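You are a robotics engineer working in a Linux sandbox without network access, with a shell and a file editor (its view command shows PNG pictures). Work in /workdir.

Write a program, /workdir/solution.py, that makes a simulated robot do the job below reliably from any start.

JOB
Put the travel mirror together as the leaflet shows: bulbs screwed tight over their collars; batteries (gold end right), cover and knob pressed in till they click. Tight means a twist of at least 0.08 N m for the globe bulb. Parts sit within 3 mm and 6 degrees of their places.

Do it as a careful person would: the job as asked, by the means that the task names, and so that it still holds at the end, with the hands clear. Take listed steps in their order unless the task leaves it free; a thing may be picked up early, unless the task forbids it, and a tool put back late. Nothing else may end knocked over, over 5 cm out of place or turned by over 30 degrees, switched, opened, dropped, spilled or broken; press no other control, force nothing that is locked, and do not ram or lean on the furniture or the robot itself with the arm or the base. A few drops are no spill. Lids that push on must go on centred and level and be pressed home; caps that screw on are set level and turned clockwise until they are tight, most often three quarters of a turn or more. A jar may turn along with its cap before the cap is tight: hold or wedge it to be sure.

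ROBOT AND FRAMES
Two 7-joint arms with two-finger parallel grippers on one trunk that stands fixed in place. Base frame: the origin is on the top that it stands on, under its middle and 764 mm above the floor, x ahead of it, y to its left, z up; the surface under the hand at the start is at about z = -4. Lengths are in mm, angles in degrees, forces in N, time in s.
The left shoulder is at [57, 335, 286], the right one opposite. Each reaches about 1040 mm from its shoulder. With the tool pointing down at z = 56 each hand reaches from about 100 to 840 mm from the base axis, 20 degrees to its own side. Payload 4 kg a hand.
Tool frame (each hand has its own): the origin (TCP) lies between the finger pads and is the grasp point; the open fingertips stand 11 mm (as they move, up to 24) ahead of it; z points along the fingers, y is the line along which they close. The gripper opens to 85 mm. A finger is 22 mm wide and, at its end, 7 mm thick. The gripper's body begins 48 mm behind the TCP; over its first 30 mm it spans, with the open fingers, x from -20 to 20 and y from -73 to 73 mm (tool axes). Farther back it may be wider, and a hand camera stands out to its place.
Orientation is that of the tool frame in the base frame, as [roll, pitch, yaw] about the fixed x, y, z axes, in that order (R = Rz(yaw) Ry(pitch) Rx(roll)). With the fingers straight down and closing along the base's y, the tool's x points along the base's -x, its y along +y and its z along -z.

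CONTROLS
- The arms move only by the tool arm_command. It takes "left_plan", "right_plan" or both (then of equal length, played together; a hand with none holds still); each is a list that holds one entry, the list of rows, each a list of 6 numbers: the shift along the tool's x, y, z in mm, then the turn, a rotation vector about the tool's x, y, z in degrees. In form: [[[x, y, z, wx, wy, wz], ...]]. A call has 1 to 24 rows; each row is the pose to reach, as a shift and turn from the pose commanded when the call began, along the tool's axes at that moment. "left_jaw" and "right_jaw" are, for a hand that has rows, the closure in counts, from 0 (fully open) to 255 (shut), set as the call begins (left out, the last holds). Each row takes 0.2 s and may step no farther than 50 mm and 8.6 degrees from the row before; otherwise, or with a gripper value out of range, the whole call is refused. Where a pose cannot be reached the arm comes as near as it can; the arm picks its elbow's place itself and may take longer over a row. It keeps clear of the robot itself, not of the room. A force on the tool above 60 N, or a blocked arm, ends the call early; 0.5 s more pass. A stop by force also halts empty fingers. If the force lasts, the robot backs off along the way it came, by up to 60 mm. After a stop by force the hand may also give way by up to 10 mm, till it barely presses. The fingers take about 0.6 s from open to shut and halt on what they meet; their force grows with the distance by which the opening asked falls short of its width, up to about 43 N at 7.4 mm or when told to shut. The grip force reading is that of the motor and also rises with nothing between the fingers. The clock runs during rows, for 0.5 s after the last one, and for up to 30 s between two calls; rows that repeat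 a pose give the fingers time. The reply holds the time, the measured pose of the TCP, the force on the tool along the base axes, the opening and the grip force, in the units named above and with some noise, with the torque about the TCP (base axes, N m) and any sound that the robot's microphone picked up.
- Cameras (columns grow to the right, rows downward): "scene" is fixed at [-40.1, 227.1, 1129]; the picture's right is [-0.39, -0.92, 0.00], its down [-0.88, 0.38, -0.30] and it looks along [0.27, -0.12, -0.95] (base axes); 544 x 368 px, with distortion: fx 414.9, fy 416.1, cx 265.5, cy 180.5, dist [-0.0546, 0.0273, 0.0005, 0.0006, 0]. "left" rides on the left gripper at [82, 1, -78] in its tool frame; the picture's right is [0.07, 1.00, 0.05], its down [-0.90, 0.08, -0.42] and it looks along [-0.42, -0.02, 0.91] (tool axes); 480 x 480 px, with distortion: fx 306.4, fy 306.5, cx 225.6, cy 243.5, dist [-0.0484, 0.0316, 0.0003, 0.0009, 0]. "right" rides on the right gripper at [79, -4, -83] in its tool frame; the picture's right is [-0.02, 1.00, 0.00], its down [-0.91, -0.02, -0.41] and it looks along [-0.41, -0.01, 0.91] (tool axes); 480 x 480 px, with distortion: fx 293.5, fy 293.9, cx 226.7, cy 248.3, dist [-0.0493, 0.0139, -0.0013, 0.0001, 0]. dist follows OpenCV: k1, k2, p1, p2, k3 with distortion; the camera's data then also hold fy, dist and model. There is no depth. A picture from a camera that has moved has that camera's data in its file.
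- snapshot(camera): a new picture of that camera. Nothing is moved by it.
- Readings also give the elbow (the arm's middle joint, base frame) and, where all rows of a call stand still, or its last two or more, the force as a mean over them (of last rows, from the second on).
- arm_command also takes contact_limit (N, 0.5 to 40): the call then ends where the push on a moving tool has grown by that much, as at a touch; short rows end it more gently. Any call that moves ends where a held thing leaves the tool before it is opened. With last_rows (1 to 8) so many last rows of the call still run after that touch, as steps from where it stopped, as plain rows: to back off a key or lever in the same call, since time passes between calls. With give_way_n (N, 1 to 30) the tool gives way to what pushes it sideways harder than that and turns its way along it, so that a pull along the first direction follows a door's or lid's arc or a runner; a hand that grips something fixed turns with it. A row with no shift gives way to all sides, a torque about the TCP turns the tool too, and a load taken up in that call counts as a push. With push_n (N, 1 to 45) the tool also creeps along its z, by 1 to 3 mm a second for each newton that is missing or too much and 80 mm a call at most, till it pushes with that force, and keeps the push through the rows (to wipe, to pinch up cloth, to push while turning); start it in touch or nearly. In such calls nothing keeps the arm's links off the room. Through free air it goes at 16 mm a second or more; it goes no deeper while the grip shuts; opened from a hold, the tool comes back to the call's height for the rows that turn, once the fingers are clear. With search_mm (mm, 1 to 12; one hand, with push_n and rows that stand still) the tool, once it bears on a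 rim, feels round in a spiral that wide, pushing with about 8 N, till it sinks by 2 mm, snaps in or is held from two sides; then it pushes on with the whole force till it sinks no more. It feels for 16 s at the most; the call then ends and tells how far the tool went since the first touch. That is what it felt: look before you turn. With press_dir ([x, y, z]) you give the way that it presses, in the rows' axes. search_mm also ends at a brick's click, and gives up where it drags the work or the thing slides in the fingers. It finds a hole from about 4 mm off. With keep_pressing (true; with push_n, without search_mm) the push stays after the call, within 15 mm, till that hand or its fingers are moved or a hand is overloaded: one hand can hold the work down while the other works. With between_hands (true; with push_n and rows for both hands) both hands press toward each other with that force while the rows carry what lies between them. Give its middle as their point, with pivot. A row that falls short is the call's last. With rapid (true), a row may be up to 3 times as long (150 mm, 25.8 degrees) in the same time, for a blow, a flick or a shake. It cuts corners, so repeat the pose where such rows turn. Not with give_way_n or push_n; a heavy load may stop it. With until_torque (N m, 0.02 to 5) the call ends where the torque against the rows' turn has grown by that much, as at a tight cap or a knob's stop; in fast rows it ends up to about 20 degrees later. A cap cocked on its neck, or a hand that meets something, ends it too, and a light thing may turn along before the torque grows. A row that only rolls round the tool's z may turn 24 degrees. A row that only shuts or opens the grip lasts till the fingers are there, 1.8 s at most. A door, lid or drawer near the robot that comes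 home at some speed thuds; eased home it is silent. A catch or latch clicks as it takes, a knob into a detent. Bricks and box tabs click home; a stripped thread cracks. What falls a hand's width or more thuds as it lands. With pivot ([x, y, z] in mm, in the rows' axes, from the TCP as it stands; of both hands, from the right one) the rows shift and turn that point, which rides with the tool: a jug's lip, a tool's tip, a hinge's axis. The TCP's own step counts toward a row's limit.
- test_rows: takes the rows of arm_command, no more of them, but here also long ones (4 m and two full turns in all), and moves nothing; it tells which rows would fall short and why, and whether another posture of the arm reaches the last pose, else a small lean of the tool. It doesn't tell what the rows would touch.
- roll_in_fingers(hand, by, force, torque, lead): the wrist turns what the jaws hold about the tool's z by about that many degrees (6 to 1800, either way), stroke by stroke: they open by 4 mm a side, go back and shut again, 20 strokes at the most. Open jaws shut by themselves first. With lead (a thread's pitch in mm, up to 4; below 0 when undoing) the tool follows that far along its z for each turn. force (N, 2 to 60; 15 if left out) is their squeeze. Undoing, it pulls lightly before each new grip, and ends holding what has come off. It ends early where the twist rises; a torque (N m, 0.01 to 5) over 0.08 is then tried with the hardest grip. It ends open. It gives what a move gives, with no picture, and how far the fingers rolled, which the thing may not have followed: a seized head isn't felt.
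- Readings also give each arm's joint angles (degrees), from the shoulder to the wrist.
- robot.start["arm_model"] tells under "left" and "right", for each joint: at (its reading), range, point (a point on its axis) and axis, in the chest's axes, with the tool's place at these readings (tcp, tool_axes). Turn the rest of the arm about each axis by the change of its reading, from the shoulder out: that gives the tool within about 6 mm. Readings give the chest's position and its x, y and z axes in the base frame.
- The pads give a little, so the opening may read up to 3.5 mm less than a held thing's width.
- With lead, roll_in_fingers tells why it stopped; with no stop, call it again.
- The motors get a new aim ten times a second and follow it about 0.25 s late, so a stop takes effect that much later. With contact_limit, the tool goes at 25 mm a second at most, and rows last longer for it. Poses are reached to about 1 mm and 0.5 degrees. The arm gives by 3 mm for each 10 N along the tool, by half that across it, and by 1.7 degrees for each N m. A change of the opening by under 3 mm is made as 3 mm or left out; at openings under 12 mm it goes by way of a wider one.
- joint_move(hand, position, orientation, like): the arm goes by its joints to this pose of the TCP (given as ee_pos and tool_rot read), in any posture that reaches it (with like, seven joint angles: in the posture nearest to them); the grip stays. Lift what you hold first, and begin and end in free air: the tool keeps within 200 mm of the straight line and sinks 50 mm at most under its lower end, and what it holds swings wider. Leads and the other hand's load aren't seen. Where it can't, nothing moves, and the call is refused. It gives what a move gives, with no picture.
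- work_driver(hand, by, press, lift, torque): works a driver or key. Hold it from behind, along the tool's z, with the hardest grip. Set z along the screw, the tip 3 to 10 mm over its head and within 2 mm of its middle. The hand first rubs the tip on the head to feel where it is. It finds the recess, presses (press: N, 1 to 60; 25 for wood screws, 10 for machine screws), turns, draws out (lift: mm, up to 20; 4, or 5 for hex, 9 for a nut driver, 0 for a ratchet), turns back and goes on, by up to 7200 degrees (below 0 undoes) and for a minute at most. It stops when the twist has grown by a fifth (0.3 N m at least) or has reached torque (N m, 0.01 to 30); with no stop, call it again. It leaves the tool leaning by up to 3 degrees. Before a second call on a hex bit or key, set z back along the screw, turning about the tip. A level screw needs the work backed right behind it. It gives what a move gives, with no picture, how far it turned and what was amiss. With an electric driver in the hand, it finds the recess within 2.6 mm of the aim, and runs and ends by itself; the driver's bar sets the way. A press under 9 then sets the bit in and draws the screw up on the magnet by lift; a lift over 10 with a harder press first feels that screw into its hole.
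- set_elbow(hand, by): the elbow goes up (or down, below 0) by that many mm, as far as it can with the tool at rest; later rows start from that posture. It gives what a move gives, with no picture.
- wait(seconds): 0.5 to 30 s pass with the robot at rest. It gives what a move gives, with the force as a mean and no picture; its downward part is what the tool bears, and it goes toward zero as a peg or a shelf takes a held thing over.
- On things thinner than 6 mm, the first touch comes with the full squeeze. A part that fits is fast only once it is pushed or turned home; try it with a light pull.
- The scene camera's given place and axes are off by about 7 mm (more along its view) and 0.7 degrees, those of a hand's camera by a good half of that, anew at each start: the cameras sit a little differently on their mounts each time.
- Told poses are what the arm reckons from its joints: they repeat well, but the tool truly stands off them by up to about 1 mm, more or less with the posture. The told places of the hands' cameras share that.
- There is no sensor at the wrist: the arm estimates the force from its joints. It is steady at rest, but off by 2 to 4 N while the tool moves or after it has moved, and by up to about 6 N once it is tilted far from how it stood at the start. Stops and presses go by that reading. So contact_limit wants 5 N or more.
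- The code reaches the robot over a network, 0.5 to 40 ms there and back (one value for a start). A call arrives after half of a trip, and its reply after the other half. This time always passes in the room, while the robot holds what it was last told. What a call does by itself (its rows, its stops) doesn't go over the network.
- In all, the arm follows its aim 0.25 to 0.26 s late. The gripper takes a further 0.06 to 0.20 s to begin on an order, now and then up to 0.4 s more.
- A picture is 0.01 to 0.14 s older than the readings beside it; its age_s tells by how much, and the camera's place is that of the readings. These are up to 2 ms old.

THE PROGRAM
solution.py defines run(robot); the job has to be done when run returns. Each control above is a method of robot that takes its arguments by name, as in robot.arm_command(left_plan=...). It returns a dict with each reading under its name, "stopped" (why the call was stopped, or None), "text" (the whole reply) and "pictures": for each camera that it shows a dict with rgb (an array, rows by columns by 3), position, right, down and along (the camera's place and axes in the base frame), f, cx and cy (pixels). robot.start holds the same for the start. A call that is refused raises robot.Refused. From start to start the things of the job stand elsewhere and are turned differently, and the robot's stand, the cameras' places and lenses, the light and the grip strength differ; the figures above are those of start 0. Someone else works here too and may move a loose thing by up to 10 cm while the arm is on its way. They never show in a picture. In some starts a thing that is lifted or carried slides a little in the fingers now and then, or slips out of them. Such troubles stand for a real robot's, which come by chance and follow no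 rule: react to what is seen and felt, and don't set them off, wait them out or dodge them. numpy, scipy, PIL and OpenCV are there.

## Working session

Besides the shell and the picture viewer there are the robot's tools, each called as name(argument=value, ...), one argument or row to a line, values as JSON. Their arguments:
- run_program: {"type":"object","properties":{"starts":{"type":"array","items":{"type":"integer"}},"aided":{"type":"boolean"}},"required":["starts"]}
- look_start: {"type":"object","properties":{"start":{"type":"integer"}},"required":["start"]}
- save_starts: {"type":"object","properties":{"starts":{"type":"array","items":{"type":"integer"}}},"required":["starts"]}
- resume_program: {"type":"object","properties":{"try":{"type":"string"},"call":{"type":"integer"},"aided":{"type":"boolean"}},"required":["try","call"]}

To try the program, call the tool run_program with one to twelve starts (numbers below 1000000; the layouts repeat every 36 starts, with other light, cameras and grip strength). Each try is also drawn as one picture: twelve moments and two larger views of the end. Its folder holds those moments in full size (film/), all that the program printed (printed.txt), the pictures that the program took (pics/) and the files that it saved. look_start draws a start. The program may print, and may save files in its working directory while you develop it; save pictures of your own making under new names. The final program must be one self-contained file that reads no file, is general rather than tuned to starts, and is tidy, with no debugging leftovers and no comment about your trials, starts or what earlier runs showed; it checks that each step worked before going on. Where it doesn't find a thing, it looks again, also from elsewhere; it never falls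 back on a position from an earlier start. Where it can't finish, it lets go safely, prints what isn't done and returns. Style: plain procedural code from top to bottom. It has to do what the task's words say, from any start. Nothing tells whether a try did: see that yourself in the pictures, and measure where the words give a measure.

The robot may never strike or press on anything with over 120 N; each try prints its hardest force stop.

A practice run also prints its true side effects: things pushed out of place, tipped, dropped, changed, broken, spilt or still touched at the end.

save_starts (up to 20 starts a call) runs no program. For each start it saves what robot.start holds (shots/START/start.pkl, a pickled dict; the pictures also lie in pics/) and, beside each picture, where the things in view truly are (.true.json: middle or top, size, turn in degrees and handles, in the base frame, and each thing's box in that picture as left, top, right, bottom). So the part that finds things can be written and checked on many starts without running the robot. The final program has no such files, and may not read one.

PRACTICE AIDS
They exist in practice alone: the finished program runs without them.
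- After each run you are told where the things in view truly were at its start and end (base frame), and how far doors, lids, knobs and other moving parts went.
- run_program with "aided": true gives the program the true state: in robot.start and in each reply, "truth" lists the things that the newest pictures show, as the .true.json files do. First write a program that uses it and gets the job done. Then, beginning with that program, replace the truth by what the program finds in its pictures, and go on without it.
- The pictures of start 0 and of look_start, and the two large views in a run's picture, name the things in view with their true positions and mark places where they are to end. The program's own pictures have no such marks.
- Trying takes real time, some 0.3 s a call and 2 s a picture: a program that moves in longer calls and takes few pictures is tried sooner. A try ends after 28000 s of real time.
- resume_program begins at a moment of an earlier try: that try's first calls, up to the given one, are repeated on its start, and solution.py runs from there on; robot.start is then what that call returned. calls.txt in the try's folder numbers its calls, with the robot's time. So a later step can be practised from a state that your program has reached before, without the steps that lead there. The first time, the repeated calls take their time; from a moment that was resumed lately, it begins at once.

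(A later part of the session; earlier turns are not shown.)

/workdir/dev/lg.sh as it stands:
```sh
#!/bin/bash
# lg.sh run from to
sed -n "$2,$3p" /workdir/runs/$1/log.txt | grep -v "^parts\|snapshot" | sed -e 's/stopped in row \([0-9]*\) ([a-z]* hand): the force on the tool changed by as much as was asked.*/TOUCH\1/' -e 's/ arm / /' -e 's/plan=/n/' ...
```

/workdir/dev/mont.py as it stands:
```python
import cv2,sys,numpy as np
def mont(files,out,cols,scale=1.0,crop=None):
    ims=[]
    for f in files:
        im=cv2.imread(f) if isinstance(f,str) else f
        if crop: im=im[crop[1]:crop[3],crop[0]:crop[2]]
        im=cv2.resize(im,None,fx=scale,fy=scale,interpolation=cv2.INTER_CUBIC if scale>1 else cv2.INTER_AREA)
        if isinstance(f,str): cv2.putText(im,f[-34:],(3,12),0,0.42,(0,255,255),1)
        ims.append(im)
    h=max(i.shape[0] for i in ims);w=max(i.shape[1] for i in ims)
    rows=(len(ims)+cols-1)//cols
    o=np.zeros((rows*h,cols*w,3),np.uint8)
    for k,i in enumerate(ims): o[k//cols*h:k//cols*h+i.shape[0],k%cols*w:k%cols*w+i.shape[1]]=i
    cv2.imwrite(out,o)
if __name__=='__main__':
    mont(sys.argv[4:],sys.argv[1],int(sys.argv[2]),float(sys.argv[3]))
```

```bash
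cd /workdir; cat dev/src/80_handle.py dev/src/90_job.py
```

```text
# ---------------------------------------------------------------- taking and setting down

def inspect(part, seats):
    """Looks closely at a loose part and measures it. Returns the pictures."""
    way = direct_plan(part, seats)
    hand, roll = (way.hand, posture(way.hand, way.tool).joints[6]) if way else (None, None)
    pictures = [look_at(spot(part.pose), 260 if part.kind == "cover" else 220, hand, roll, S.poor_views[-2:])]
    scan(pictures[0])
    if any(other is part for other in S.parts):
        if part.kind == "bulb":
            follow_tray(pictures[0])
        plain = norm(spot(tray_holes() - part.pose), axis=1).min() < 7 if part.kind == "bulb" else (
            not on_an_edge(part) and inside(FRAME, S.mirror, spot(part.pose)[None]) < 0)
        for _ in range(2 if on_its_side(part) else int(not plain or part.pose[2, 2] < 0.95 or part.failures > 0)):
            pictures.append(look_at(spot(part.pose), 220, S.working, roll, [picture.told for picture in pictures]))
        if measure(part, pictures) > 0.4:
            return pictures
    S.poor_views.append(pictures[0].told)
    scan(look_at(spot(part.pose), 330, not_from=S.poor_views[-1:]))
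    raise RuntimeError(f"the {part.kind} is not where it was seen")


def take(part, way, pictures):
    """Grips the part as planned, after a last look from just above it, and lifts it."""
    hand, before = way.hand, part.pose
    travel(hand, raised(way.tool, 45), way.width + 22, then=way.tool)
    pictures = [other for other in pictures if other.camera == hand or len(pictures) > 1] + [photograph(hand)]
    spreads = [2, 2, 1 if part.kind == "bulb" else 0.02, 0.01, 0.01, 3 * (part.kind in LONG) + 0.01]
    pose, shares = adjust(part.kind, before, pictures, spreads, (7, 5, 3, 2), BALL if part.kind == "bulb" else None)
    log("  last look", spot(pose - before), turn_vector(pose @ inv(before))[2], shares, off_truth(part.kind, pose))  #dev
    if shares[-1] < 0.3:
        scan(look_at(spot(before), 280))
        part.grips.append(way.tool)
        raise RuntimeError(f"the {part.kind} is no longer where it was")
    part.pose, tool = pose, pose @ inv(before) @ way.tool
    part.grips.append(tool)
    if move(hand, raised(tool, 32), tool, opening=way.width + 10, contact_limit=9):
        raise RuntimeError(f"the fingers met something on their way to the {part.kind}")
    move(hand, opening=0, rest=1)
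    if not -4 < reading(hand, "opening") - way.width < 2.5:
        raise RuntimeError(f"the fingers did not close on the {part.kind}'s sides")
    S.held, S.in_hand = part, shift(spot(inv(measured(hand)) @ tool) * (X + Z)) @ inv(tool) @ pose
    if move(hand, raised(tool, 20), contact_limit=12):
        raise RuntimeError(f"the {part.kind} is held fast")
    part.grips = []


def check_grip(picture):
    """Measures how the held part sits in the fingers, as it may have slid."""
    part, believed = S.held, S.in_hand
    to_camera = inv(S.mount[picture.camera] @ S.eye[picture.camera])
    shape, pitches = (BALL, [0]) if part.kind == "bulb" else (KINDS[part.kind].shape, [0, -10, 10])
    spreads = [1.5, 0.3, 0.6, 0.01, 0.01 if part.kind == "bulb" else 1.5, 0.01]
    fits = []
    for x, z, pitch in [(x, z, pitch) for x in (0, -4, 4) for z in (0, -3, 3) for pitch in pitches]:
        start = shift([x, 0, z]) @ turned(believed, turn(Y, pitch))

        def in_hand(values):
            return shift(values[:3]) @ turned(start, turn(values[3:6]))

        values, shares = fit([(picture, shape, lambda values: to_camera @ scaled(in_hand(values)))], spreads, (6, 4, 3, 2))
        fits.append((shares[0] + 0.05 * (not fits) + 0.05 * (not pitch), in_hand(values)))
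        if fits[0][0] > 0.9:
            break
    share, found = max(fits, key=lambda result: result[0])
    log("  in hand", spot(believed), "moved", spot(found - believed), turn_vector(found @ inv(believed)), float(share), len(fits))  #dev
    if share > 0.6:
        S.in_hand = found if norm(turn_vector(found @ inv(believed))) > 3 else shift(spot(found - believed)) @ believed
    part.pose = picture.tool @ S.in_hand


def lower(hand, place, limit=9):
    """Lowers the held part into a place until it bears. Returns how high above it that was."""
    tool = place @ inv(S.in_hand)
    free_move(hand, raised(tool, 26), step=25, rest=1)
    move(hand, raised(tool, -1.5), contact_limit=limit)
    return height_over(hand, place)


def height_over(hand, place):
    log("  over place", spot(measured(hand) @ S.in_hand - place))  #dev
    return (measured(hand) @ S.in_hand - place)[2, 3]


def feel_in(hand, place):
    """Feels round for the opening with the held part. Returns how high above its place it then is."""
    move(hand, rest=1, push_n=9, search_mm=4, press_dir=(-S.aim[hand][2, :3]).tolist())
    ease(hand)
    return height_over(hand, place)


def ease(hand):
    """Takes the push off what the hand bears on."""
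    move(hand, raised(S.aim[hand], measured(hand)[2, 3] - S.aim[hand][2, 3]), step=8)


def let_go(hand):
    if S.held:
        S.held.pose, S.held = measured(hand) @ S.in_hand, None
    move(hand, opening=reading(hand, "opening") + 9, rest=1)
    S.aim[hand] = measured(hand)
    move(hand, raised(S.aim[hand], 50), step=17)


def set_down(hand, place, in_hole):
    """Carries the held part to a place on the ground or in the tray, and leaves it there."""
    tool = place @ inv(S.in_hand)
    travel(hand, raised(tool, 55), then=tool)
    picture, local = photograph(hand), inv(S.tray) @ place
    check_grip(picture)
    if in_hole:
        follow_tray(picture)
        place = S.tray @ local
    if lower(hand, place, 7) > 5 and in_hole and feel_in(hand, place) > 5:
        raise RuntimeError("the bulb does not go into the tray's hole")
    let_go(hand)


# ---------------------------------------------------------------- fitting the parts

def push_in(hand, place):
    """Pushes a held battery, cover or knob into its seat, as hard as the grip allows."""
    kind, height = S.held.kind, lower(hand, place)
    if height > (8 if kind == "battery" else 5) and "snap" not in S.sounds:
        height = feel_in(hand, place)
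    if "snap" not in S.sounds:
        if height > 8:
            raise RuntimeError(f"the {kind} does not go into its seat")
        move(hand, raised(S.aim[hand], -height - 8), step=2.5, contact_limit=18)
        height_over(hand, place)  #dev
    ease(hand)


def press_home(part):
    """Presses on a part with the shut fingertips, harder and harder, until it clicks."""
    top = spot(raised(part.pose, S.scale * part.seat[2]))
    tools = combined(shift(top), turn(Z, np.arange(0, 360, 15)), turn(Y, [0, 8, 16]), DOWN @ shift(-Z * fingertip(0)))
    hand, above = best_tool(raised(tools, 18), 0, None, lambda hand, tools: (
        acos(-tools[:, 2, 2]) / 2 + norm(turn_vector(inv(S.aim[hand]) @ tools), axis=1) / 30))
    travel(hand, above, 0)
    move(hand, raised(above, -24), contact_limit=8)
    touch = measured(hand)  #dev
    for force in (22, 34, 44, 52):
        if "snap" not in S.sounds:
            deeper = (force - max(reading(hand, "force")[2], 0)) / 3.3
            move(hand, raised(S.aim[hand], -deeper), step=3, rest=1)
    log("  pressed", float(touch[2, 3] - above[2, 3] + 18), float(measured(hand)[2, 3] - above[2, 3] + 18), S.sounds)  #dev
    move(hand, raised(above, 25), step=15)


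def start_thread(hand, place):
    """Sets the held bulb in its socket and gives it a first half turn, so that the thread takes."""
    if lower(hand, place, 7) > 12.5 * S.scale and feel_in(hand, place) > 12.5 * S.scale:
        raise RuntimeError("the bulb does not go into its socket")
    tool = S.aim[hand]
    axis = shift(spot(tool @ S.in_hand))
    tools = axis @ turn(Z, -np.arange(8, 190, 8)) @ inv(axis) @ tool
    reachable = posture(hand, tools).spare > min(0, posture(hand, tool).spare)
    move(hand, *tools[:max(np.argmin(np.r_[reachable, False]), 1)], push_n=5, until_torque=0.3)
    height_over(hand, place)  #dev
    ease(hand)


def tighten(part):
    """Screws a started bulb in from above, stroke by stroke, until it withstands the twist four times."""
    width, lead = S.scale * KINDS["bulb"].width, S.scale * THREAD_LEAD
    from_above = turn(Z, np.arange(0, 360, 15)) @ DOWN @ shift(Z * (10 - fingertip(width)))
    hand, tool = best_tool(part.pose @ from_above, width + 8, part, lambda hand, tools: (
        abs(OUTWARD[hand] * posture(hand, tools).joints[:, 6] + 105) / 20))
    grip = inv(part.pose) @ tool
    travel(hand, raised(tool, 48), width + 16, then=tool)
    check_seat(part)
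    tool = part.pose @ grip
    if pose_gap(S.aim[hand], raised(tool, 48)) > 15:
        travel(hand, raised(tool, 48), width + 16, then=tool)
    if move(hand, raised(tool, 32), tool, opening=width + 8, contact_limit=9):
        raise RuntimeError("the fingers met something on their way to the bulb")
    withstood = 0
    for _ in range(14):
        move(hand, opening=width - 4, rest=1)
        if reading(hand, "grip_force") < 5:
            raise RuntimeError("the fingers did not close on the bulb")
        sweep = np.clip(165 - OUTWARD[hand] * reading(hand, "joint angles")[6], 60, 280)
        angles = np.linspace(0, sweep, 13)
        stroke = raised(tool @ turn(Z, angles), -lead * angles / 360)
        stopped = move(hand, *raised(stroke[1:], -0.7), angle=23.9, until_torque=TIGHT)
        done = pose_gap(stroke, measured(hand)).argmin()
        sunk = lead * angles[done] / 360
        tool, part.proud = raised(tool, -min(sunk, part.proud + 1)), max(part.proud - sunk, -1)
        withstood *= angles[done] < 50
        while "torque" in (stopped or ""):
            withstood += 1
            if withstood == 4:
                part.proud = 0
                let_go(hand)
                return
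            stopped = move(hand, S.aim[hand] @ turn(Z, 18), angle=3.1, until_torque=TIGHT)
        move(hand, stroke[done], opening=width + 7)
        move(hand, *tool @ turn(Z, angles[done::-1]), angle=23.9)
    raise RuntimeError("the bulb does not get tight")


def check_seat(part):
    """Makes sure that the part is seen in its seat, if need be from elsewhere. Returns how high it stands."""
    shape, views = BALL if part.kind == "bulb" else None, []
    set_mirror(S.mirror)
    while len(views) < 4:
        picture = look_at(spot(part.pose), 220, S.working, not_from=views) if views else photograph(S.working)
        views.append(picture.told)
        if not follow_mirror(picture, part.seat) and len(views) == 2:
            find_mirror_again()
        pose, shares = adjust(part.kind, part.pose, [picture], [1] * 6, (9, 6, 3, 2), shape)
        offset = spot(inv(part.pose) @ pose)
        log("  in seat", part.kind, offset, shares, off_truth(part.kind, part.pose))  #dev
        if shares[0] > 0.5 and norm(offset[:2]) < 4:
            return offset[2]
    part.seat = None
    raise RuntimeError(f"the {part.kind} is not in its seat")


# ---------------------------------------------------------------- the job

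def begin(robot):
    vars(S).update(
        robot=robot, reply=robot.start, sounds="", working=None, held=None, in_hand=None, parts=[],
        kit=None, tray=None, mirror=None, scale=0.96, unknown=None, chance=np.random.default_rng(0),
        eye={camera: np.eye(4) for camera in (*HANDS, "scene")}, aim={}, mount={}, shoulder={},
        overview=None, poor_views=[], refused={hand: [] for hand in HANDS})
    for hand in HANDS:
        axis = robot.start["arm_model"][hand]["point"][0]
        S.shoulder[hand] = np.array([axis[0], axis[1], 0]) + robot.start["chest position"]
        S.aim[hand] = measured(hand)
        S.mount[hand] = inv(S.aim[hand]) @ camera_pose(robot.start["pictures"][hand])


def advance(part, seats):
    """Takes a loose part and fits it in one of the seats, or sets it down where it can be taken better."""
    pictures = inspect(part, seats)
    way = best_plan(part, seats)
    log("plan", part.kind, "seat" if way.seat else "tray" if way.in_hole else "spot", way.hand, "cost", float(way.cost), "lean", float(acos(-way.tool[2, 2])), "w", float(way.width), spot(way.place))  #dev
    hand, local = way.hand, inv(S.mirror) @ way.place
    take(part, way, pictures)
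    if way.seat is None:
        set_down(hand, way.place, way.in_hole)
        return
    tool = way.place @ inv(S.in_hand)
    travel(hand, raised(tool, 55), then=tool)
    picture = photograph(hand)
    check_grip(picture)
    if not follow_mirror(picture, way.seat):
        find_mirror_again()
        travel(hand, raised(S.mirror @ local @ inv(S.in_hand), 55))
    place, S.sounds = S.mirror @ local, ""
    if part.kind == "bulb":
        start_thread(hand, place)
    elif part.kind != "collar":
        push_in(hand, place)
    elif lower(hand, place) > 4 and feel_in(hand, place) > 10:
        raise RuntimeError("the collar does not go over its socket")
    part.seat, part.proud = way.seat, height_over(hand, place) if part.kind == "bulb" else 0
    let_go(hand)
    finish(part)


def finish(part):
    """Presses or screws home a part that is in its seat, and checks that it sits right."""
    set_mirror(S.mirror)
    if part.kind == "bulb":
        tighten(part)
    elif part.kind != "collar" and "snap" not in S.sounds:
        press_home(part)
        if "snap" not in S.sounds:
            part.seat = None
            raise RuntimeError(f"the {part.kind} did not click")
    if check_seat(part) > 2.2 and part.kind == "bulb":
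        tighten(part)
    part.done = True


def recover(use_tray):
    """After a failed step: lifts the hand clear and sets down what it still holds."""
    hand, part = S.working, S.held
    if hand is None or part is None and reading(hand, "opening") > FULL_OPENING - 3:
        return
    if part is None or move(hand, raised(S.aim[hand], 25), contact_limit=8):
        let_go(hand)
        return
    part.pose = measured(hand) @ S.in_hand
    in_hole = use_tray and part.kind == "bulb" and part.pose[2, 2] > 0.95
    attitude = shift(-spot(part.pose)) @ part.pose
    places = hole_places(part) if in_hole else combined(
        np.concatenate(open_spots(part)), raised(attitude, -surface(part.kind, attitude)[:, 2].min()))
    _, tool = best_tool(places @ inv(S.in_hand), reading(hand, "opening") + 9, part,
                        lambda hand, tools: pose_gap(tools, S.aim[hand]) / 150, [hand])
    set_down(hand, tool @ S.in_hand, in_hole)


def put_down_here():
    """Lowers the held part until it bears and lets go."""
    move(S.working, raised(S.aim[S.working], -S.aim[S.working][2, 3]), contact_limit=7)
    let_go(S.working)


def examine(point, kind):
    """Looks closely at a spot where something new lies; a collar or knob may be on its side there."""
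    pictures = [look_at(point, 220)]
    scan(pictures[0])
    known = distance(point, [thing for part in S.parts for thing in part_obstacles(part)]) < 12
    if kind in ("collar", "knob") and not loose(kind) and not known:
        for _ in range(2):
            pictures.append(look_at(point, 220, S.working, not_from=[picture.told for picture in pictures]))
            scan(pictures[-1])
        pose, share = side_pose(kind, point, pictures)
        if share > 0.54 and not loose(kind):
            S.parts.append(new_part(kind, pose, share, pictures[0]))


def search(kind):
    """Looks where the table has changed, then all over it, until it finds a loose part of that kind."""
    if S.working:
        attempt(park, S.working)
    for point in changed_spots():
        attempt(examine, point, kind)
        if loose(kind):
            return
    inner = [(x, y) for x in (-390, -130, 130, 390) for y in (-200, -20, 150)]
    outer = [(-380, 380), (-590, 250), (-590, 0), (-590, -250), (-380, -380), (-130, -380)]
    for x, y in inner[::1 if kind in ("cover", "bulb") else -1] + outer + [(-x, y) for x, y in outer[::-1]]:
        place = spot(on_kit(x, y, MAT_LEVEL))
        attempt(lambda: scan(look_at(place, S.chance.uniform(270, 340), roll=S.chance.uniform(-90, 90))))
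        if loose(kind):
            return


def attempt(step, *arguments):
    """Runs one step. Returns whether it worked."""
    try:
        step(*arguments)
    except Exception as trouble:
        print("Trouble:", trouble)
        crashed(trouble)  #dev
        return False
    return True


def next_part(kind, seats):
    """The loose part to take next, and the free seats in the order in which to try them."""
    def gap(part, seat):
        return norm(spot(part.pose - on_mirror(*seat))[:2])

    def urgency(part):
        hemmed_in = kind == "bulb" and min(gap(part, seat) for seat in seats) < 90  # once its neighbours stand
        return part.share + 0.9 * (part.pose[2, 2] > 0.9) + 1.8 * hemmed_in - part.failures

    parts = sorted(loose(kind), key=urgency, reverse=True)
    chosen = next((part for part in parts if part.failures < 3 and grips(part, False)), parts[0])
    others = [part for part in loose() if part is not chosen]
    seats = sorted(seats, key=lambda seat: -min([120] + [gap(part, seat) for part in others]))
    first = max(chosen.failures - 1, 0) % len(seats)
    return chosen, seats[first:] + seats[:first]


def fill(kind, seats):
    """Fits parts of one kind until these seats are taken."""
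    searches = 0
    for _ in range(5 * len(seats) + 8):
        unfinished = [part for part in S.parts if part.kind == kind and part.seat and not part.done and part.failures < 8]
        free = [seat for seat in free_seats(kind) if seat in seats]
        dump(DEV.calls)  #dev
        if unfinished:
            part = unfinished[0]
            worked = attempt(finish, part)
        elif free and loose(kind):
            part, free = next_part(kind, free)
            log("=====", kind, spot(part.pose), "->", np.array(free[0]))  #dev
            worked = attempt(advance, part, free)
        elif free and searches < 2:
            log("===== search", kind)  #dev
            search(kind)
            searches += not loose(kind)
            continue
        else:
            return
        if not worked:
            part.failures += 1
            if not any(attempt(recover, use_tray) for use_tray in (True, False, False, False)):
                put_down_here()
            if part.failures > 5 and part.seat is None:
                forget(part)


def assemble():
    map_space([])
    for hand in sorted(HANDS, key=lambda hand: -OUTWARD[hand] * S.aim[hand][1, 3]):
        park(hand)
    S.overview = photograph("scene")
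    if not any(attempt(find_mirror, x, y) for x in (380, 600) for y in (-40, 280, -350)):
        raise RuntimeError("the mirror was not found")
    map_space([])
    measure_mirror()
    survey()
    fill("battery", KINDS["battery"].seats)
    if not free_seats("battery"):
        fill("cover", KINDS["cover"].seats)
    fill("knob", KINDS["knob"].seats)
    fill("collar", KINDS["collar"].seats)
    fill("bulb", [seat for seat, under in zip(KINDS["bulb"].seats, KINDS["collar"].seats)
                  if under not in free_seats("collar")])


def withdraw():
    if S.held:
        put_down_here()
    if S.working:
        park(S.working)


def run(robot):
    robot = recorder(robot)  #dev
    begin(robot)
    attempt(assemble)
    attempt(withdraw)
    for kind in KINDS:
        missing = len(KINDS[kind].seats) - sum(part.kind == kind and part.done for part in S.parts)
        if missing:
            print(f"Not done: {missing} x {kind}.")
```

```bash
cd /workdir; dev/lg.sh 021_start15 85 95 220; echo ...; dev/lg.sh 021_start15 488 526 200; echo ...; dev/lg.sh 021_start15 912 940 200; echo ...;  dev/lg.sh 021_start15 1055 1075 200
```

```text
direction 90.00 140.00 1.00
direction 90.00 79.08 1.01
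direction 90.00 90.00 0.96
direction 90.00 123.90 1.00
direction 90.00 78.00 0.98
direction 66.00 79.00 1.01
===== battery [ 376.7 -298.5 7.17] -> [-114.7 -106. 7. ]
...
follow [-0.5 -0. 0.01 0.08 0. ] [0.95]
in seat collar [ 0.1 -0.43 0.08] [0.92] TRUE err [-0.3 -1.7 0.2] tilt 0
===== bulb [496.58 273.26 20.39] -> [-126. 99. 37.2]
#362 t566 l n6,jaw=0 p [500.0, 292.4, 148.0] F [0 0 0] Tz 0.10 op 85.3/0 j [-20 30 -34 106 21 44 96]
#365 t570 l n15,jaw=0 p [499.7, 353.5, 239.2] F [ 0 -1 1] Tz -0.12 op 85.3/0 j [-30 24 -20 94 -12 65 44]
direction 66.00 67.00 1.00
PRINT Trouble: the bulb is not where it was seen
===== bulb [510.19 272.73 20.15] -> [-126. 99. 37.2]
#368 t573 l n6,jaw=0 p [463.9, 337.8, 120.7] F [0 0 1] Tz 0.12 op 85.3/0 j [-41 29 -25 122 -35 29 76]
direction 66.00 73.00 1.00
tray [ 0.28 0.47 0.03 -0.03 -0.15] [1.]
#371 t578 l n16,jaw=0 p [513.6, 292.6, 148.0] F [0 0 1] Tz 0.11 op 85.3/0 j [-14 29 -25 104 15 44 102]
direction 66.00 61.00 1.00
measured bulb [509.96 273.15 19.62] 66.00 [0.91 0.82] TRUE err [-0.4 -0.1 -0.6] tilt 66
plan bulb tray left cost 9.72 lean 15.00 w 39.67 [499.55 402.54 39.3 ]
#374 t582 l n12,jaw=70 p [508.6, 276.0, 77.7] F [0 0 1] Tz 0.14 op 61.9/0 j [-14 35 -16 112 -8 27 68]
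last look [-0.02 -0.08 -0.33] 0.00 [0.89 0.82 0.8 ] TRUE err [-0.4 -0.2 -0.4] tilt 66
#376 t585 l n2,cont=9,jaw=106 p [508.3, 275.7, 31.7] F [0 1 2] Tz 0.16 op 50.0/0 j [-14 41 -16 113 -8 20 69]
#377 t586 l n2,jaw=255 p [508.4, 275.7, 31.7] F [1 1 2] Tz 0.13 op 39.3/37 j [-14 41 -16 113 -8 20 69]
#378 t588 l n1,cont=12 p [508.5, 276.0, 52.3] F [1 1 0] Tz -0.07 op 39.3/36 j [-14 38 -17 113 -8 23 68]
#380 t593 l n24 p [499.8, 411.9, 101.9] F [0 0 0] Tz 0.03 op 39.3/36 j [-30 55 10 83 -44 86 -27]
in hand [-0.14 0. 12.29] moved [-0.62 -0.06 -0.19] [ 0. -0. 0.] 0.65 9
tray [ 0.08 0.25 0.01 0. -0.16] [1.]
#382 t594 l n3 p [500.2, 412.4, 72.4] F [ 0 -1 0] Tz 0.21 op 39.3/37 j [-30 58 9 83 -44 83 -26]
#383 t596 l n1,cont=7 p [500.6, 412.2, 46.6] F [0 0 4] Tz 0.24 op 39.3/37 j [-31 61 9 83 -45 82 -24]
over place [ 0.25 -0.12 0.28]
#384 t597 l n2,jaw=110 p [500.3, 412.4, 45.2] F [ 0 -1 0] Tz 0.29 op 48.7/0 j [-31 61 9 83 -45 82 -24]
#385 t598 l n3 p [500.6, 411.5, 95.4] F [0 1 1] Tz -0.04 op 48.7/0 j [-30 55 9 83 -44 85 -27]
===== bulb [421.15 332.12 38.78] -> [-126. 99. 37.2]
#387 t602 l n13,jaw=0 p [399.4, 333.8, 165.2] F [1 1 0] Tz 0.03 op 85.3/0 j [ 4 15 9 119 -7 46 -22]
...
follow [ 0.04 -0.56 -0.58 -0.05 0.31] [0.91]
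follow [ 0.45 -0.17 -0.01 0.02 0. ] [1.]
in seat bulb [0.17 0.59 0.76] [1.] TRUE err [-1. -1.6 -0.1] tilt 0
===== search bulb
#687 t1120 l n24 p [245.6, 733.5, 319.9] F [0 1 1] Tz -0.09 op 48.1/0 j [-42 20 34 82 -11 81 13]
#688 t1123 l n5 p [134.0, 762.3, 345.9] F [-1 1 1] Tz 0.15 op 48.1/0 j [-53 20 41 80 -13 86 12]
#689 t1123 l n1 p [136.2, 762.9, 344.6] F [0 2 1] Tz 0.20 op 48.1/0 j [-53 20 40 80 -13 85 12]
changed [ 889. -322.] 10.2 [ 941. -490.] 8.7 [ 865. -198.] 7.0
#692 t1130 r n24,jaw=0 p [774.1, -353.7, 344.1] F [-1 -2 -1] Tz 0.06 op 84.8/0 j [ 13 58 22 13 10 98 -68]
#693 t1132 r n9,jaw=0 p [845.6, -263.2, 110.9] F [-2 -1 -1] Tz 0.01 op 84.8/0 j [ 20 77 23 15 11 79 -83]
#694 t1133 r n1 p [843.4, -260.4, 109.6] F [-2 -1 0] Tz 0.07 op 84.8/0 j [ 20 77 23 17 11 78 -84]
#697 t1139 r n24 p [356.1, -775.1, 338.0] F [-1 -2 -2] Tz -0.20 op 84.8/0 j [-42 28 18 65 -1 83 -18]
#698 t1141 r n9 p [133.4, -761.3, 342.6] F [ 0 -2 -1] Tz 0.10 op 84.8/0 j [-65 18 22 80 -7 84 7]
#699 t1142 r n1 p [136.9, -763.4, 344.5] F [-1 -2 0] Tz 0.01 op 84.8/0 j [-65 18 22 79 -7 84 6]
#701 t1145 l n12,jaw=0 p [269.5, 521.4, 198.0] F [-2 1 0] Tz 0.12 op 85.3/0 j [ -9 26 34 106 -2 76 -43]
#704 t1148 l n8,jaw=0 p [359.9, 423.5, 168.6] F [-1 2 0] Tz 0.20 op 85.3/0 j [ 33 15 41 125 10 43 -91]
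#707 t1152 l n19,jaw=0 p [485.6, 503.3, 222.8] F [0 1 1] Tz -0.14 op 85.3/0 j [-26 19 7 103 -21 51 73]
#708 t1153 l n1 p [484.8, 501.8, 222.5] F [1 1 0] Tz -0.05 op 85.3/0 j [-26 19 7 103 -21 51 73]
#711 t1157 l n17 p [135.0, 761.6, 345.3] F [0 1 2] Tz 0.02 op 85.3/0 j [-53 19 40 80 -12 85 12]
#712 t1158 l n1 p [136.5, 763.1, 344.2] F [1 0 0] Tz 0.04 op 85.3/0 j [-53 20 40 80 -12 85 12]
...
#833 t1342 l n7,jaw=0 p [502.0, 425.7, 227.5] F [0 1 1] Tz 0.07 op 85.3/0 j [ 21 20 32 103 4 51 -56]
#834 t1343 l n1 p [499.8, 424.9, 227.5] F [0 2 1] Tz 0.13 op 85.3/0 j [ 21 20 32 103 4 51 -56]
direction 66.00 73.09 1.03
===== bulb [615.96 278.65 11.1 ] -> [126. -37. 37.2]
#837 t1346 l n8,jaw=0 p [540.9, 279.1, 116.4] F [1 0 1] Tz -0.01 op 85.3/0 j [ 8 26 2 123 -9 5 -31]
#840 t1351 l n20,jaw=0 p [525.9, 239.9, 222.3] F [0 0 1] Tz 0.01 op 85.3/0 j [ 12 16 -11 112 33 36 46]
PRINT Trouble: the bulb is not where it was seen
===== search bulb
#843 t1356 l n24 p [134.6, 762.5, 345.3] F [0 1 1] Tz 0.09 op 85.3/0 j [-55 19 36 80 -11 85 11]
#844 t1357 l n1 p [134.8, 762.4, 345.2] F [0 1 1] Tz 0.08 op 85.3/0 j [-55 19 36 80 -11 85 11]
#845 t1358 l n1 p [135.9, 762.6, 345.6] F [0 1 1] Tz 0.09 op 85.3/0 j [-55 19 36 80 -11 85 11]
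changed [ 865. -402.] 17.4 [ 925. -462.] 17.0 [ 877. -206.] 16.5 [ 881. -486.] 10.1 [ 901. -330.] 9.8 [ 897. -538.] 6.3
#848 t1364 l n24,jaw=0 p [706.2, 588.6, 339.4] F [0 1 0] Tz 0.17 op 85.3/0 j [ -7 36 24 60 -9 59 -20]
```

```bash
cd /workdir; cat dev/src/60_parts.py
```

```text
# ---------------------------------------------------------------- finding the parts

def along_edges(picture, pixels, normals):
    """Near 1 where the picture has an edge with that normal, near 0 or below elsewhere."""
    x, y = normals[..., 0], normals[..., 1]
    return dot(sample(picture.grain, pixels), np.stack([x * x - y * y, 2 * x * y], -1))


def ring_score(picture, middles, first, second):
    """How well circles with these middles and radius vectors lie on edges."""
    at = project(picture, middles).astype(np.float32)
    a, b = (project(picture, middles + radius).astype(np.float32) - at for radius in (first, second))
    return np.mean([-along_edges(picture, at + a * x + b * y, unit(b * x - a * y))
                    for x, y, _ in circle(1, 0, count=20).astype(np.float32)], axis=0)


def peaks(score, least, most):
    """The grid places of the highest local maxima."""
    score = score.astype(np.float32)
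    places = np.argwhere((score > least) & (score == cv2.dilate(score, np.ones((9, 9), np.uint8))))
    return sorted(map(tuple, places), key=lambda place: -score[place])[:most]


def resting(picture, point, height):
    """Where the line of sight through the point passes that high over the ground."""
    eye = spot(viewpoint(picture))
    levels = S.kit[2, 3] + S.scale * np.array([0, TRAY_LEVEL, MAT_LEVEL, TABLE_LEVEL])
    points = eye + np.outer((levels + height * S.scale - eye[2]) / (point[2] - eye[2]), point - eye)
    return points[np.argmax(ground_level(points) >= levels - 0.1)]


def ground_view(picture, height):
    """The plan view of what the picture shows about that high over the mat."""
    eye = viewpoint(picture)
    level = S.kit[2, 3] + S.scale * (MAT_LEVEL + height)
    span = (level - eye[2, 3]) / min(eye[2, 2], -0.5)
    middle = (spot(eye) + span * eye[:3, 2]) * (X + Y) + level * Z
    return plan_view(picture, middle, min(span, 340), 2)


def round_guesses(picture, kind):
    radius, height = KINDS[kind].width / 2 * S.scale, {"bulb": 24, "collar": 13, "knob": 15}[kind]
    points, colours, seen = ground_view(picture, height)
    middles, score = points[seen], np.zeros(seen.shape)
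    if kind == "bulb":
        sight = unit(middles - spot(viewpoint(picture)))
        first = unit(np.cross(sight, Y))
        score[seen] = ring_score(picture, middles, radius * first, radius * np.cross(sight, first))
        return [shift(resting(picture, points[place], 20)) for place in peaks(score, 0.42, 10)]
    radii = [radius, 11.1 * S.scale] if kind == "collar" else [radius]
    score[seen] = np.mean([ring_score(picture, middles, r * X, r * Y) for r in radii], axis=0)
    return [shift(resting(picture, points[place], 16) - 8 * S.scale * Z) for place in peaks(score, 0.42, 20)]


def battery_guesses(picture):
    points, colours, seen = ground_view(picture, 7)
    blueness = np.log((picture.rgb[..., 2] + 15) / (picture.rgb[..., 0] + 15))
    plan = sample(cv2.GaussianBlur(blueness, (0, 0), 2), project(picture, points))
    trials = combined(turn(Z, np.arange(0, 360, 10)), shift(np.outer(np.arange(-6, 25, 2), X)))
    blue, gold = (S.scale * box(a, b, -3, 3, 1, 2) for a, b in ((-21, 3), (11, 21)))
    guesses = []
    for place in peaks((plan - np.median(plan[seen])) * seen, 0.35, 14):
        poses = shift(resting(picture, points[place], 7)) @ trials
        at_blue, at_gold = (sample(blueness, project(picture, apply(poses, end))) for end in (blue, gold))
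        contrast = at_blue.mean(1) - at_gold.mean(1)
        if contrast.max() > 0.7:
            poses = combined(poses[np.argsort(-contrast)[:12]], shift(np.outer([-1.5, 0, 1.5], Y)))
            guesses.append(max(poses, key=lambda pose: edge_votes(picture, KINDS["battery"].shape, pose)[1].sum()))
    return guesses


def cover_guesses(picture):
    points, colours, seen = ground_view(picture, 16)
    light, guesses = np.log(colours.min(2) + 20), []
    middle = np.array(seen.shape) / 2
    for yaw in np.arange(0, 180, 2.0):
        rotation = cv2.getRotationMatrix2D(middle, yaw, 1)
        rows, known = (cv2.blur(cv2.warpAffine(image, rotation, seen.shape), (3, 1))
                       for image in (light, seen.astype(np.float32)))
        ridge = cv2.erode(rows, np.ones((9, 1))) - np.maximum(np.roll(rows, 10, 0), np.roll(rows, -10, 0))
        votes = np.clip(ridge / 0.08 - 1, -1, 1) * (cv2.erode(known, np.ones((21, 1))) > 0.99)
        score = cv2.blur(votes, (int(119 * S.scale), 3), borderType=cv2.BORDER_CONSTANT)
        place = cv2.invertAffineTransform(rotation) @ [*cv2.minMaxLoc(score)[3], 1]
        top = resting(picture, points[0, 0] + 2 * np.r_[place, 0], 19.4)
        guesses.append((score.max(), shift(top - 9.7 * S.scale * Z) @ turn(Z, yaw)))
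    return [pose for score, pose in sorted(guesses, key=lambda guess: -guess[0])[:3] if score > 0.4]


def adjust(kind, pose, pictures, spreads, reaches=(4, 3, 2, 2), shape=None):
    """Fits a part's pose to the pictures; the spreads are along and about the base axes."""
    def moved(values):
        return shift(values[:3]) @ turned(pose, turn(values[3:6]))

    def view(picture):
        to_camera = inv(viewpoint(picture))
        return picture, shape or KINDS[kind].shape, lambda values: to_camera @ scaled(moved(values))

    values, shares = fit([view(picture) for picture in pictures], spreads, reaches)
    return moved(values), shares


def edge_votes(picture, shape, pose):
    """The points of a shape's outline, and for each from 0 to 1 how surely an edge runs there."""
    placing = inv(viewpoint(picture)) @ scaled(pose)
    points, normals, shades = outline(picture, shape, placing)
    pixels = through_lens(picture, apply(placing, points))
    _, strength = nearest_edges(picture, pixels, normals, shades, 2)
    return points, np.maximum(along_edges(picture, pixels, normals), 0) * strength / (strength + 4)


def bulb_direction(globe, pictures):
    """The pose of a bulb whose globe is known: its base points where the pictures show one."""
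    def evidence(pose, picture):
        points, votes = edge_votes(picture, KINDS["bulb"].shape, pose)
        sight = unit(spot(globe - viewpoint(picture)))
        metal = points[:, 2] < -22.1
        counted = points[:, 2] > -32.5
        if pose[:3, 2] @ sight > 0.8:  # seen against the globe, the metal base has to look dark
            disc = apply(scaled(globe @ swing(-Z, sight)), circle(14, 0))
            base = apply(scaled(pose), lathe([(4, -25), (4, -31)]))
            white, dark = (np.median(sample(picture.rgb, project(picture, area))) for area in (disc, base))
            counted = metal | (norm(points, axis=1) < 20.01)
            votes = np.where(metal & (dark > 0.7 * white), -0.5, votes)
        return (votes - np.where(metal, 0.15, 0.25))[counted].sum()

    def score(pose):
        return sum(evidence(pose, picture) for picture in pictures)

    def at_rest(heading):
        """The poses with the base that way: sunk to the ground, and level if it has room for that."""
        poses = globe @ turn(Z, heading) @ turn(Y, np.arange(120, 65, -2))
        sunk = np.argmax(np.r_[over_ground("bulb", poses[1:]) < min(over_ground("bulb", poses[0]), 0) - 2, True])
        return poses[[sunk, min(sunk, 15)]]

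    lying = max((pose for heading in range(0, 360, 10) for pose in at_rest(heading)), key=score)
    heading = atan2(lying[1, 2], lying[0, 2])
    lying = max((pose for change in range(-6, 7, 2) for pose in at_rest(heading + change)), key=score)
    in_hole = norm(spot(tray_holes() - globe)[:, :2], axis=1).min() < 4.5
    if (in_hole or over_ground("bulb", globe) > -4) and score(lying) < 1.15 * score(globe):
        return globe
    wedged = max(combined(globe, turn(Z, np.arange(0, 360, 20)), turn(Y, [67, 90, 112, 140, 165])), key=score)
    wedged = max(combined(wedged, turn(X, np.arange(-10, 11, 5)), turn(Y, np.arange(-12, 13, 6))), key=score)
    log("  direction", float(acos(lying[2, 2])), float(acos(wedged[2, 2])), float(score(wedged) / score(lying)))  #dev
    return wedged if score(wedged) > 1.07 * score(lying) else lying


def tray_holes():
    """The poses of bulbs that stand in the tray."""
    return S.tray @ shift(S.scale * np.array([(*hole, TRAY_LEVEL + 21.6) for hole in TRAY_HOLES]))


def confirm(kind, pose, picture):
    """Fits a guess to one picture. Returns the pose and the share of its outline that is there."""
    reaches = np.array([4, 3, 2, 2]) * np.sqrt(picture.focal[0] / norm(spot(pose - viewpoint(picture))))
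    shape = KINDS[kind].shape[:1] if kind == "bulb" else None
    spreads = {"bulb": [3, 3, 2, 0.01, 0.01, 0.01], "cover": [6, 6, 6, 2, 2, 6]}.get(kind, [3, 3, 2, 8, 8, 6])
    pose, shares = adjust(kind, pose, [picture], spreads, reaches, shape)
    return pose, shares[0]


def in_view(picture, kind, pose):
    points = apply(scaled(pose), KINDS[kind].shape[0][0])
    eye = spot(viewpoint(picture))
    return (is_clear(picture, project(picture, points)).mean() > (0.6 if kind == "cover" else 0.85)
            and unit(eye - spot(pose))[2] > 0.55 and not hidden(spot(pose), eye))


def loose(kind=None):
    return [part for part in S.parts if part.seat is None and kind in (None, part.kind)]


def free_seats(kind):
    return [seat for seat in KINDS[kind].seats if all(part.seat != seat for part in S.parts)]


def forget(part):
    S.parts = [other for other in S.parts if other is not part]


def new_part(kind, pose, share, picture):
    return SimpleNamespace(kind=kind, pose=pose, share=share, span=norm(spot(pose - viewpoint(picture))),
                           seat=None, proud=0, done=False, failures=0, grips=[])


def on_its_side(part):
    return part.kind in ("collar", "knob") and part.pose[2, 2] < 0.7


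def sightings(picture):
    """The loose parts that one picture shows."""
    found = []
    for kind in filter(free_seats, KINDS):
        finder = {"battery": battery_guesses, "cover": cover_guesses}.get(kind)
        for guess in finder(picture) if finder else round_guesses(picture, kind):
            pose, share = confirm(kind, guess, picture)
            if share > KINDS[kind].least_share and in_view(picture, kind, pose):
                if kind in LONG or distance(spot(pose), fittings()) > 9 or kind != "knob" and share > 0.88:
                    found.append(new_part(kind, pose, share, picture))
    taken = [thing for part in S.parts if part.seat for thing in part_obstacles(part)]
    kept = []
    for part in sorted(found, key=lambda part: 0.25 * (part.kind == "knob") - part.share):
        if distance(spot(part.pose), taken) > 3:
            kept.append(part)
            taken += part_obstacles(part)
    return kept


def scan(picture):
    """Brings the list of loose parts up to date with a picture."""
    missed = loose()
    for seen in sightings(picture):
        same = [part for part in missed if norm(spot(part.pose - seen.pose)) < (60 if seen.kind == "cover" else 18)]
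        known = next((part for part in same if part.kind == seen.kind), None)
        missed = [part for part in missed if part is not known]
        worth, moved = seen.share - seen.span / 500, known and norm(spot(known.pose - seen.pose)) > 6
        if same and worth < max(part.share - part.span / 500 for part in same) and not (moved and seen.span < 330):
            continue
        if seen.kind == "bulb":
            seen.pose = bulb_direction(shift(spot(seen.pose)), [picture])
        if known:
            known.pose, known.share, known.span = seen.pose, seen.share, seen.span
        else:
            S.parts.append(seen)
    for part in missed:
        near = norm(spot(part.pose - viewpoint(picture))) < 290
        if near and in_view(picture, part.kind, part.pose) and not on_its_side(part):
            if confirm(part.kind, part.pose, picture)[1] < KINDS[part.kind].least_share - 0.1:
                forget(part)
    log("parts", *(f"{p.kind[:3]}{spot(p.pose)[:2].round().astype(int).tolist()}".replace(" ", "") for p in loose()))  #dev


def on_an_edge(part):
    """Whether the part lies at a step in the ground."""
    return np.ptp(ground_level(surface(part.kind, shift(circle(5, 0, count=4)) @ part.pose))) > 1


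def settled(kind, poses, picture):
    """The poses, moved along the picture's line of sight until they rest on the ground."""
    for _ in range(2):
        sight = spot(poses - viewpoint(picture))
        poses = shift(-sight * (over_ground(kind, poses) / sight[:, 2])[:, None]) @ poses
    return poses


def measure(part, pictures):
    """Refines a loose part's pose from close pictures. Returns the share of its outline that they show."""
    kind, pose = part.kind, part.pose
    sight = spot(pose - viewpoint(pictures[0]))
    spin = 5 * (kind in LONG) + 0.01

    def best_fit(starts, spreads, shape=None):
        return max((adjust(kind, start, pictures, spreads, (7, 5, 3, 2), shape) for start in starts),
                   key=lambda result: result[1].mean())

    if kind == "bulb":
        starts = shift(spot(pose) + np.outer([0, 8, -8, 16], sight / sight[2]))
        pose, shares = best_fit(starts[:1] if len(pictures) == 1 else starts, [3, 3, 3, 0.01, 0.01, 0.01], BALL)
        pose = bulb_direction(pose, pictures)
    else:
        level = shift(spot(pose)) @ turn(Z, atan2(pose[1, 0], pose[0, 0]))
        heights = np.unique(ground_level(surface(kind, level))) + S.scale * KINDS[kind].seats[0][2] - pose[2, 3]
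        flat = best_fit(shift(np.outer(heights, sight / sight[2])) @ level, [2, 2, 0.02, 0.01, 0.01, spin])
        tilts = {"battery": turn(Y, [0, -12, 12, -24, 24]), "cover": turn(Y, [0, -4, 4, -8, 8])}.get(
            kind, turn(circle(22, 0, count=8)))
        starts = [pose, *settled(kind, level @ tilts, pictures[0])] if flat[1].mean() < 0.9 else [pose]
        pose, shares = best_fit(starts, [3, 3, 1 + 2 * (len(pictures) > 1), 6, 6, 6])
        log("  free fit", float(over_ground(kind, pose)), float(acos(pose[2, 2])), shares, "flat", flat[1])  #dev
        if flat[1].mean() > shares.mean() - (0.08 if on_an_edge(part) or pose[2, 2] < 0.9 else 0.2):
            pose, shares = flat
        elif kind == "battery":
            pose = shift(spot(pose)) @ turn(Z, atan2(pose[1, 0], pose[0, 0])) @ turn(Y, acos(pose[2, 0]) - 90)
    lowest = ground_level(surface(kind, pose)).min() + S.scale * min(KINDS[kind].seats[0][2], 20)
    log("  measured", kind, spot(pose), float(acos(pose[2, 2])), shares, off_truth(kind, pose))  #dev
    if shares[-1] > 0.4:
        part.pose = raised(pose, max(lowest - pose[2, 3], 0))
    return shares[-1]


def changed_spots():
    """Where the scene camera shows a small thing that it didn't show at first, the plainest first."""
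    def detail(rgb):
        return cv2.GaussianBlur(abs(rgb - cv2.medianBlur(rgb.astype(np.uint8), 21)).mean(2), (0, 0), 3)

    now = without(photograph("scene"), S.parts)
    now.clear &= S.overview.clear
    change = cv2.GaussianBlur(abs(now.rgb - S.overview.rgb).mean(2), (0, 0), 3)
    points, _, seen = plan_view(now, spot(on_kit(0, 0, MAT_LEVEL + 12)), 750, 4)
    score = sample(change * (detail(now.rgb) > detail(S.overview.rgb)), project(now, points)) * seen
    log("changed", *(f"{points[place][:2].round()} {score[place]:.1f}" for place in peaks(score, 5, 12)))  #dev
    return [resting(now, points[place], 15) for place in peaks(score, 9, 6)]


def side_pose(kind, point, pictures):
    """The best pose for a collar or knob on its side near the point, and its share of the outline."""
    ticks = np.arange(-12, 13, 6)
    spots = np.array([point + (x, y, 0) for x in ticks for y in ticks])
    spots[:, 2] = ground_level(spots) + S.scale * KINDS[kind].width / 2
    fits = [adjust(kind, start, pictures, [3, 3, 0.5, 0.01, 0.01, 8], (6, 3, 2))
            for start in combined(shift(spots), turn(Z, np.arange(0, 360, 24)), turn(Y, 90))]
    pose, shares = max(fits, key=lambda result: result[1].mean())
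    log("  on its side", spot(pose), pose[:3, 2], shares, off_truth(kind, pose))  #dev
    return pose, shares.mean()
```

```bash
cd /workdir; ls runs/021_start15 runs/021_start15/film; cat dev/off.py; cat dev/sh2.py | head -40
```

```text
runs/021_start15:
calls.txt
film
film.png
log.txt
pics
printed.txt
rec.pkl
solution.py
st_119.pkl
st_139.pkl
st_158.pkl
st_182.pkl
st_212.pkl
st_221.pkl
st_242.pkl
st_259.pkl
st_277.pkl
st_294.pkl
st_313.pkl
st_334.pkl
st_360.pkl
st_366.pkl
st_385.pkl
st_428.pkl
st_471.pkl
st_521.pkl
st_542.pkl
st_569.pkl
st_619.pkl
st_639.pkl
st_685.pkl
st_804.pkl
st_835.pkl
st_841.pkl
st_97.pkl
st_973.pkl
st_survey.pkl

runs/021_start15/film:
00_0s.png
01_52s.png
02_102s.png
03_169s.png
04_247s.png
05_380s.png
06_537s.png
07_784s.png
08_919s.png
09_1123s.png
10_1303s.png
11_1559s.png
import sys,glob,json,os; sys.path.insert(0,'/workdir/dev')
import sol
from sol import *
from mont import mont
from builtins import print
def records(d):
    out={};f=open(f'/workdir/runs/{d}/rec.pkl','rb');files=sorted([x for x in glob.glob(f'/workdir/runs/{d}/pics/*.png') if '/000_' not in x],key=lambda x:int(os.path.basename(x).split('_')[0]))
    while True:
        try: r=pickle.load(f)
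        except Exception: return out
        if len(out)<len(files): out[r[0]]=(*r,files[len(out)][:-4])
def pic(d,rec,restore=True):
    n,cam,state,truth,b=rec
    keep=dict(vars(S))
    shot=json.load(open(b+'.json'));shot['rgb']=cv2.imread(b+'.png')[...,::-1].copy()
    vars(S).update(copy.deepcopy(state));S.robot=SimpleNamespace(snapshot=lambda camera:{'pictures':{cam:shot}})
    if not callable(getattr(S,'unknown',0)): space(d)
    if not hasattr(S,"refused"): S.refused={h:[] for h in HANDS}
    for q in S.parts: vars(q).setdefault("grips",[])
    p=photograph(cam);p.raw=shot['rgb'];p.truth=truth;p.number=n
    if not restore: vars(S).update(keep)
    return p
def draw(p,items,c=None,half=None,sc=1,mask=False):
    im=np.ascontiguousarray(p.raw[...,::-1])
    if mask: im[p.clear==0,0]=200
    if c is None: c=np.array(im.shape[1::-1])/2;half=c
    half=np.ones(2)*half
    im=cv2.warpAffine(im,np.array([[sc,0,sc*(half[0]-c[0])],[0,sc,sc*(half[1]-c[1])]],float),(int(2*half[0]*sc),int(2*half[1]*sc)),flags=cv2.INTER_CUBIC)
    for it in items:
        shape,pose=it[:2];pl=inv(viewpoint(p))@scaled(pose)
        for q in through_lens(p,apply(pl,outline(p,shape,pl)[0])):
            u,v=np.round((q-c+half)*sc).astype(int)
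            if 0<=u<im.shape[1] and 0<=v<im.shape[0]: im[v:v+1+(sc>1.5),u:u+1+(sc>1.5)]=it[2] if len(it)>2 else (0,255,0)
    return im
CAL=pickle.load(open('/workdir/dev/cal.pkl','rb'))
NAME={'battery':'battery','cover':'battery cover','knob':'dimmer knob','collar':'chrome collar','bulb':'globe bulb'}
SURVEYS=['013_start25']+[os.path.basename(d) for d in sorted(glob.glob('/workdir/runs/014*'))]
def survey_pics(d):
    R=records(d);st=pickle.load(open(f'/workdir/runs/{d}/st_survey.pkl','rb'))
    ps=[pic(d,R[n]) for _,n in st['pictures']];vars(S).update(st)
    for h in HANDS: S.eye[h],S.mirror,S.scale=CAL[d,h]
    S.kit=S.tray=S.mirror;T=[]
    for r in R.values():
        for t in r[3] or []:
            if not any(t['name']==u['name'] and norm(np.subtract(t['centre'],u['centre']))<5 for u in T): T.append(t)
    return ps,T
def centre(kind,pose): return spot(pose)-(8*S.scale*pose[:3,2] if kind=='bulb' else 0)
def nearest(T,kind,pose):
    c=[t for t in T if t['name']==NAME[kind]]
    return min(c,key=lambda t:norm(centre(kind,pose)-t['centre'])) if c else dict(centre=[9999]*3,tilt=0,yaw=0)
def crop(p,kind,pose,size=96,txt='',ol=True):
    h=(34 if kind!='cover' else 130)*p.focal[0]/norm(spot(pose-viewpoint(p)))
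    im=draw(p,[(KINDS[kind].shape,pose)] if ol else [],project(p,centre(kind,pose)[None])[0],h,size/2/h+1e-6)
    cv2.putText(im,txt,(1,9),0,.33,(0,255,255));return im
def oldpic(f,hand,op=85.3):
    r=pickle.load(open(f,'rb'));shot=list(r['pictures'].values())[0] if 'pictures' in r else r
    S.robot=SimpleNamespace(snapshot=lambda camera:{'pictures':{hand:shot}});S.reply[hand+'_opening']=op
    p=photograph(hand);p.raw=shot['rgb'];return p
def wire(p,things,im=None,col=(0,255,0)):
    im=np.ascontiguousarray(p.raw[...,::-1]) if im is None else im
    for frame,half,r in things:
        if half[0]==0 and half[1]==0:
            L=[circle(r,z,count=24) for z in np.linspace(-half[2],half[2],int(half[2]/40)+2)];L=[np.r_[l,l[:1]] for l in L]
        else:
            c=box(-half[0]-r,half[0]+r,-half[1]-r,half[1]+r,-half[2],half[2]);L=[np.linspace(c[a],c[b],12) for a in range(8) for b in range(a) if bin(a^b).count('1')==1]
        for l in L:
            q=apply(inv(viewpoint(p))@frame,l);ok=q[:,2]>np.hypot(q[:,0],q[:,1])/1.3
            if ok.sum()>1: cv2.polylines(im,[through_lens(p,q[ok]).round().astype(np.int32)],False,col,1)
    return im
def at(d,n):
    d=d if '_' in str(d) else os.environ.get('RUN','017')+f'_start{d}'
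    p=pic(d,records(d)[n]);space(d);return p
def space(d):
    f=f'/workdir/runs/{d}/st_survey.pkl'
    S.unknown=(os.path.exists(f) and pickle.load(open(f,'rb')).get('space')) or (lambda p:100+0*p[...,0])
def near(kind,x,y): return min([p for p in S.parts if p.kind==kind],key=lambda q:norm(spot(q.pose)[:2]-[x,y]))
def why(hand,tools,opening,skip):
    arm=posture(hand,tools);m,r=robot_balls(hand,tools,opening)
    out=[]
    ob=obstacles(skip)
    D=np.array([(distance(m,[o])-r).min(1) for o in ob])
    for i in range(len(tools)):
        out.append(f"sp{arm.spare[i]:.0f} j7 {arm.joints[i,6]:.0f} room {D[:,i].min():.1f}@{D[:,i].argmin()} above {(m[i,:,2]-r-ground_level(m[i])).min():.1f} doubt {(distance(m[i],S.unknown)-r).min():.0f}")
    return out
from off import *
ims=[]
for a in sys.argv[1:]:
    d,ns=a.split(':');d=d if '_' in d else os.environ.get('RUN','017')+'_start'+d;R=records(d)
    for n in ns.split(','):
        im=cv2.imread(R[int(n)][-1]+'.png');sz=int(os.environ.get('SZ',400));im=cv2.resize(im,(sz,sz),interpolation=cv2.INTER_AREA)
        cv2.putText(im,d[9:]+':'+n,(2,12),0,.45,(0,255,255));ims.append(im)
C=int(os.environ.get('C',3));ims+=[ims[0]*0]*(-len(ims)%C)
cv2.imwrite('v/a.png',np.vstack([np.hstack(ims[i:i+C]) for i in range(0,len(ims),C)]))
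```

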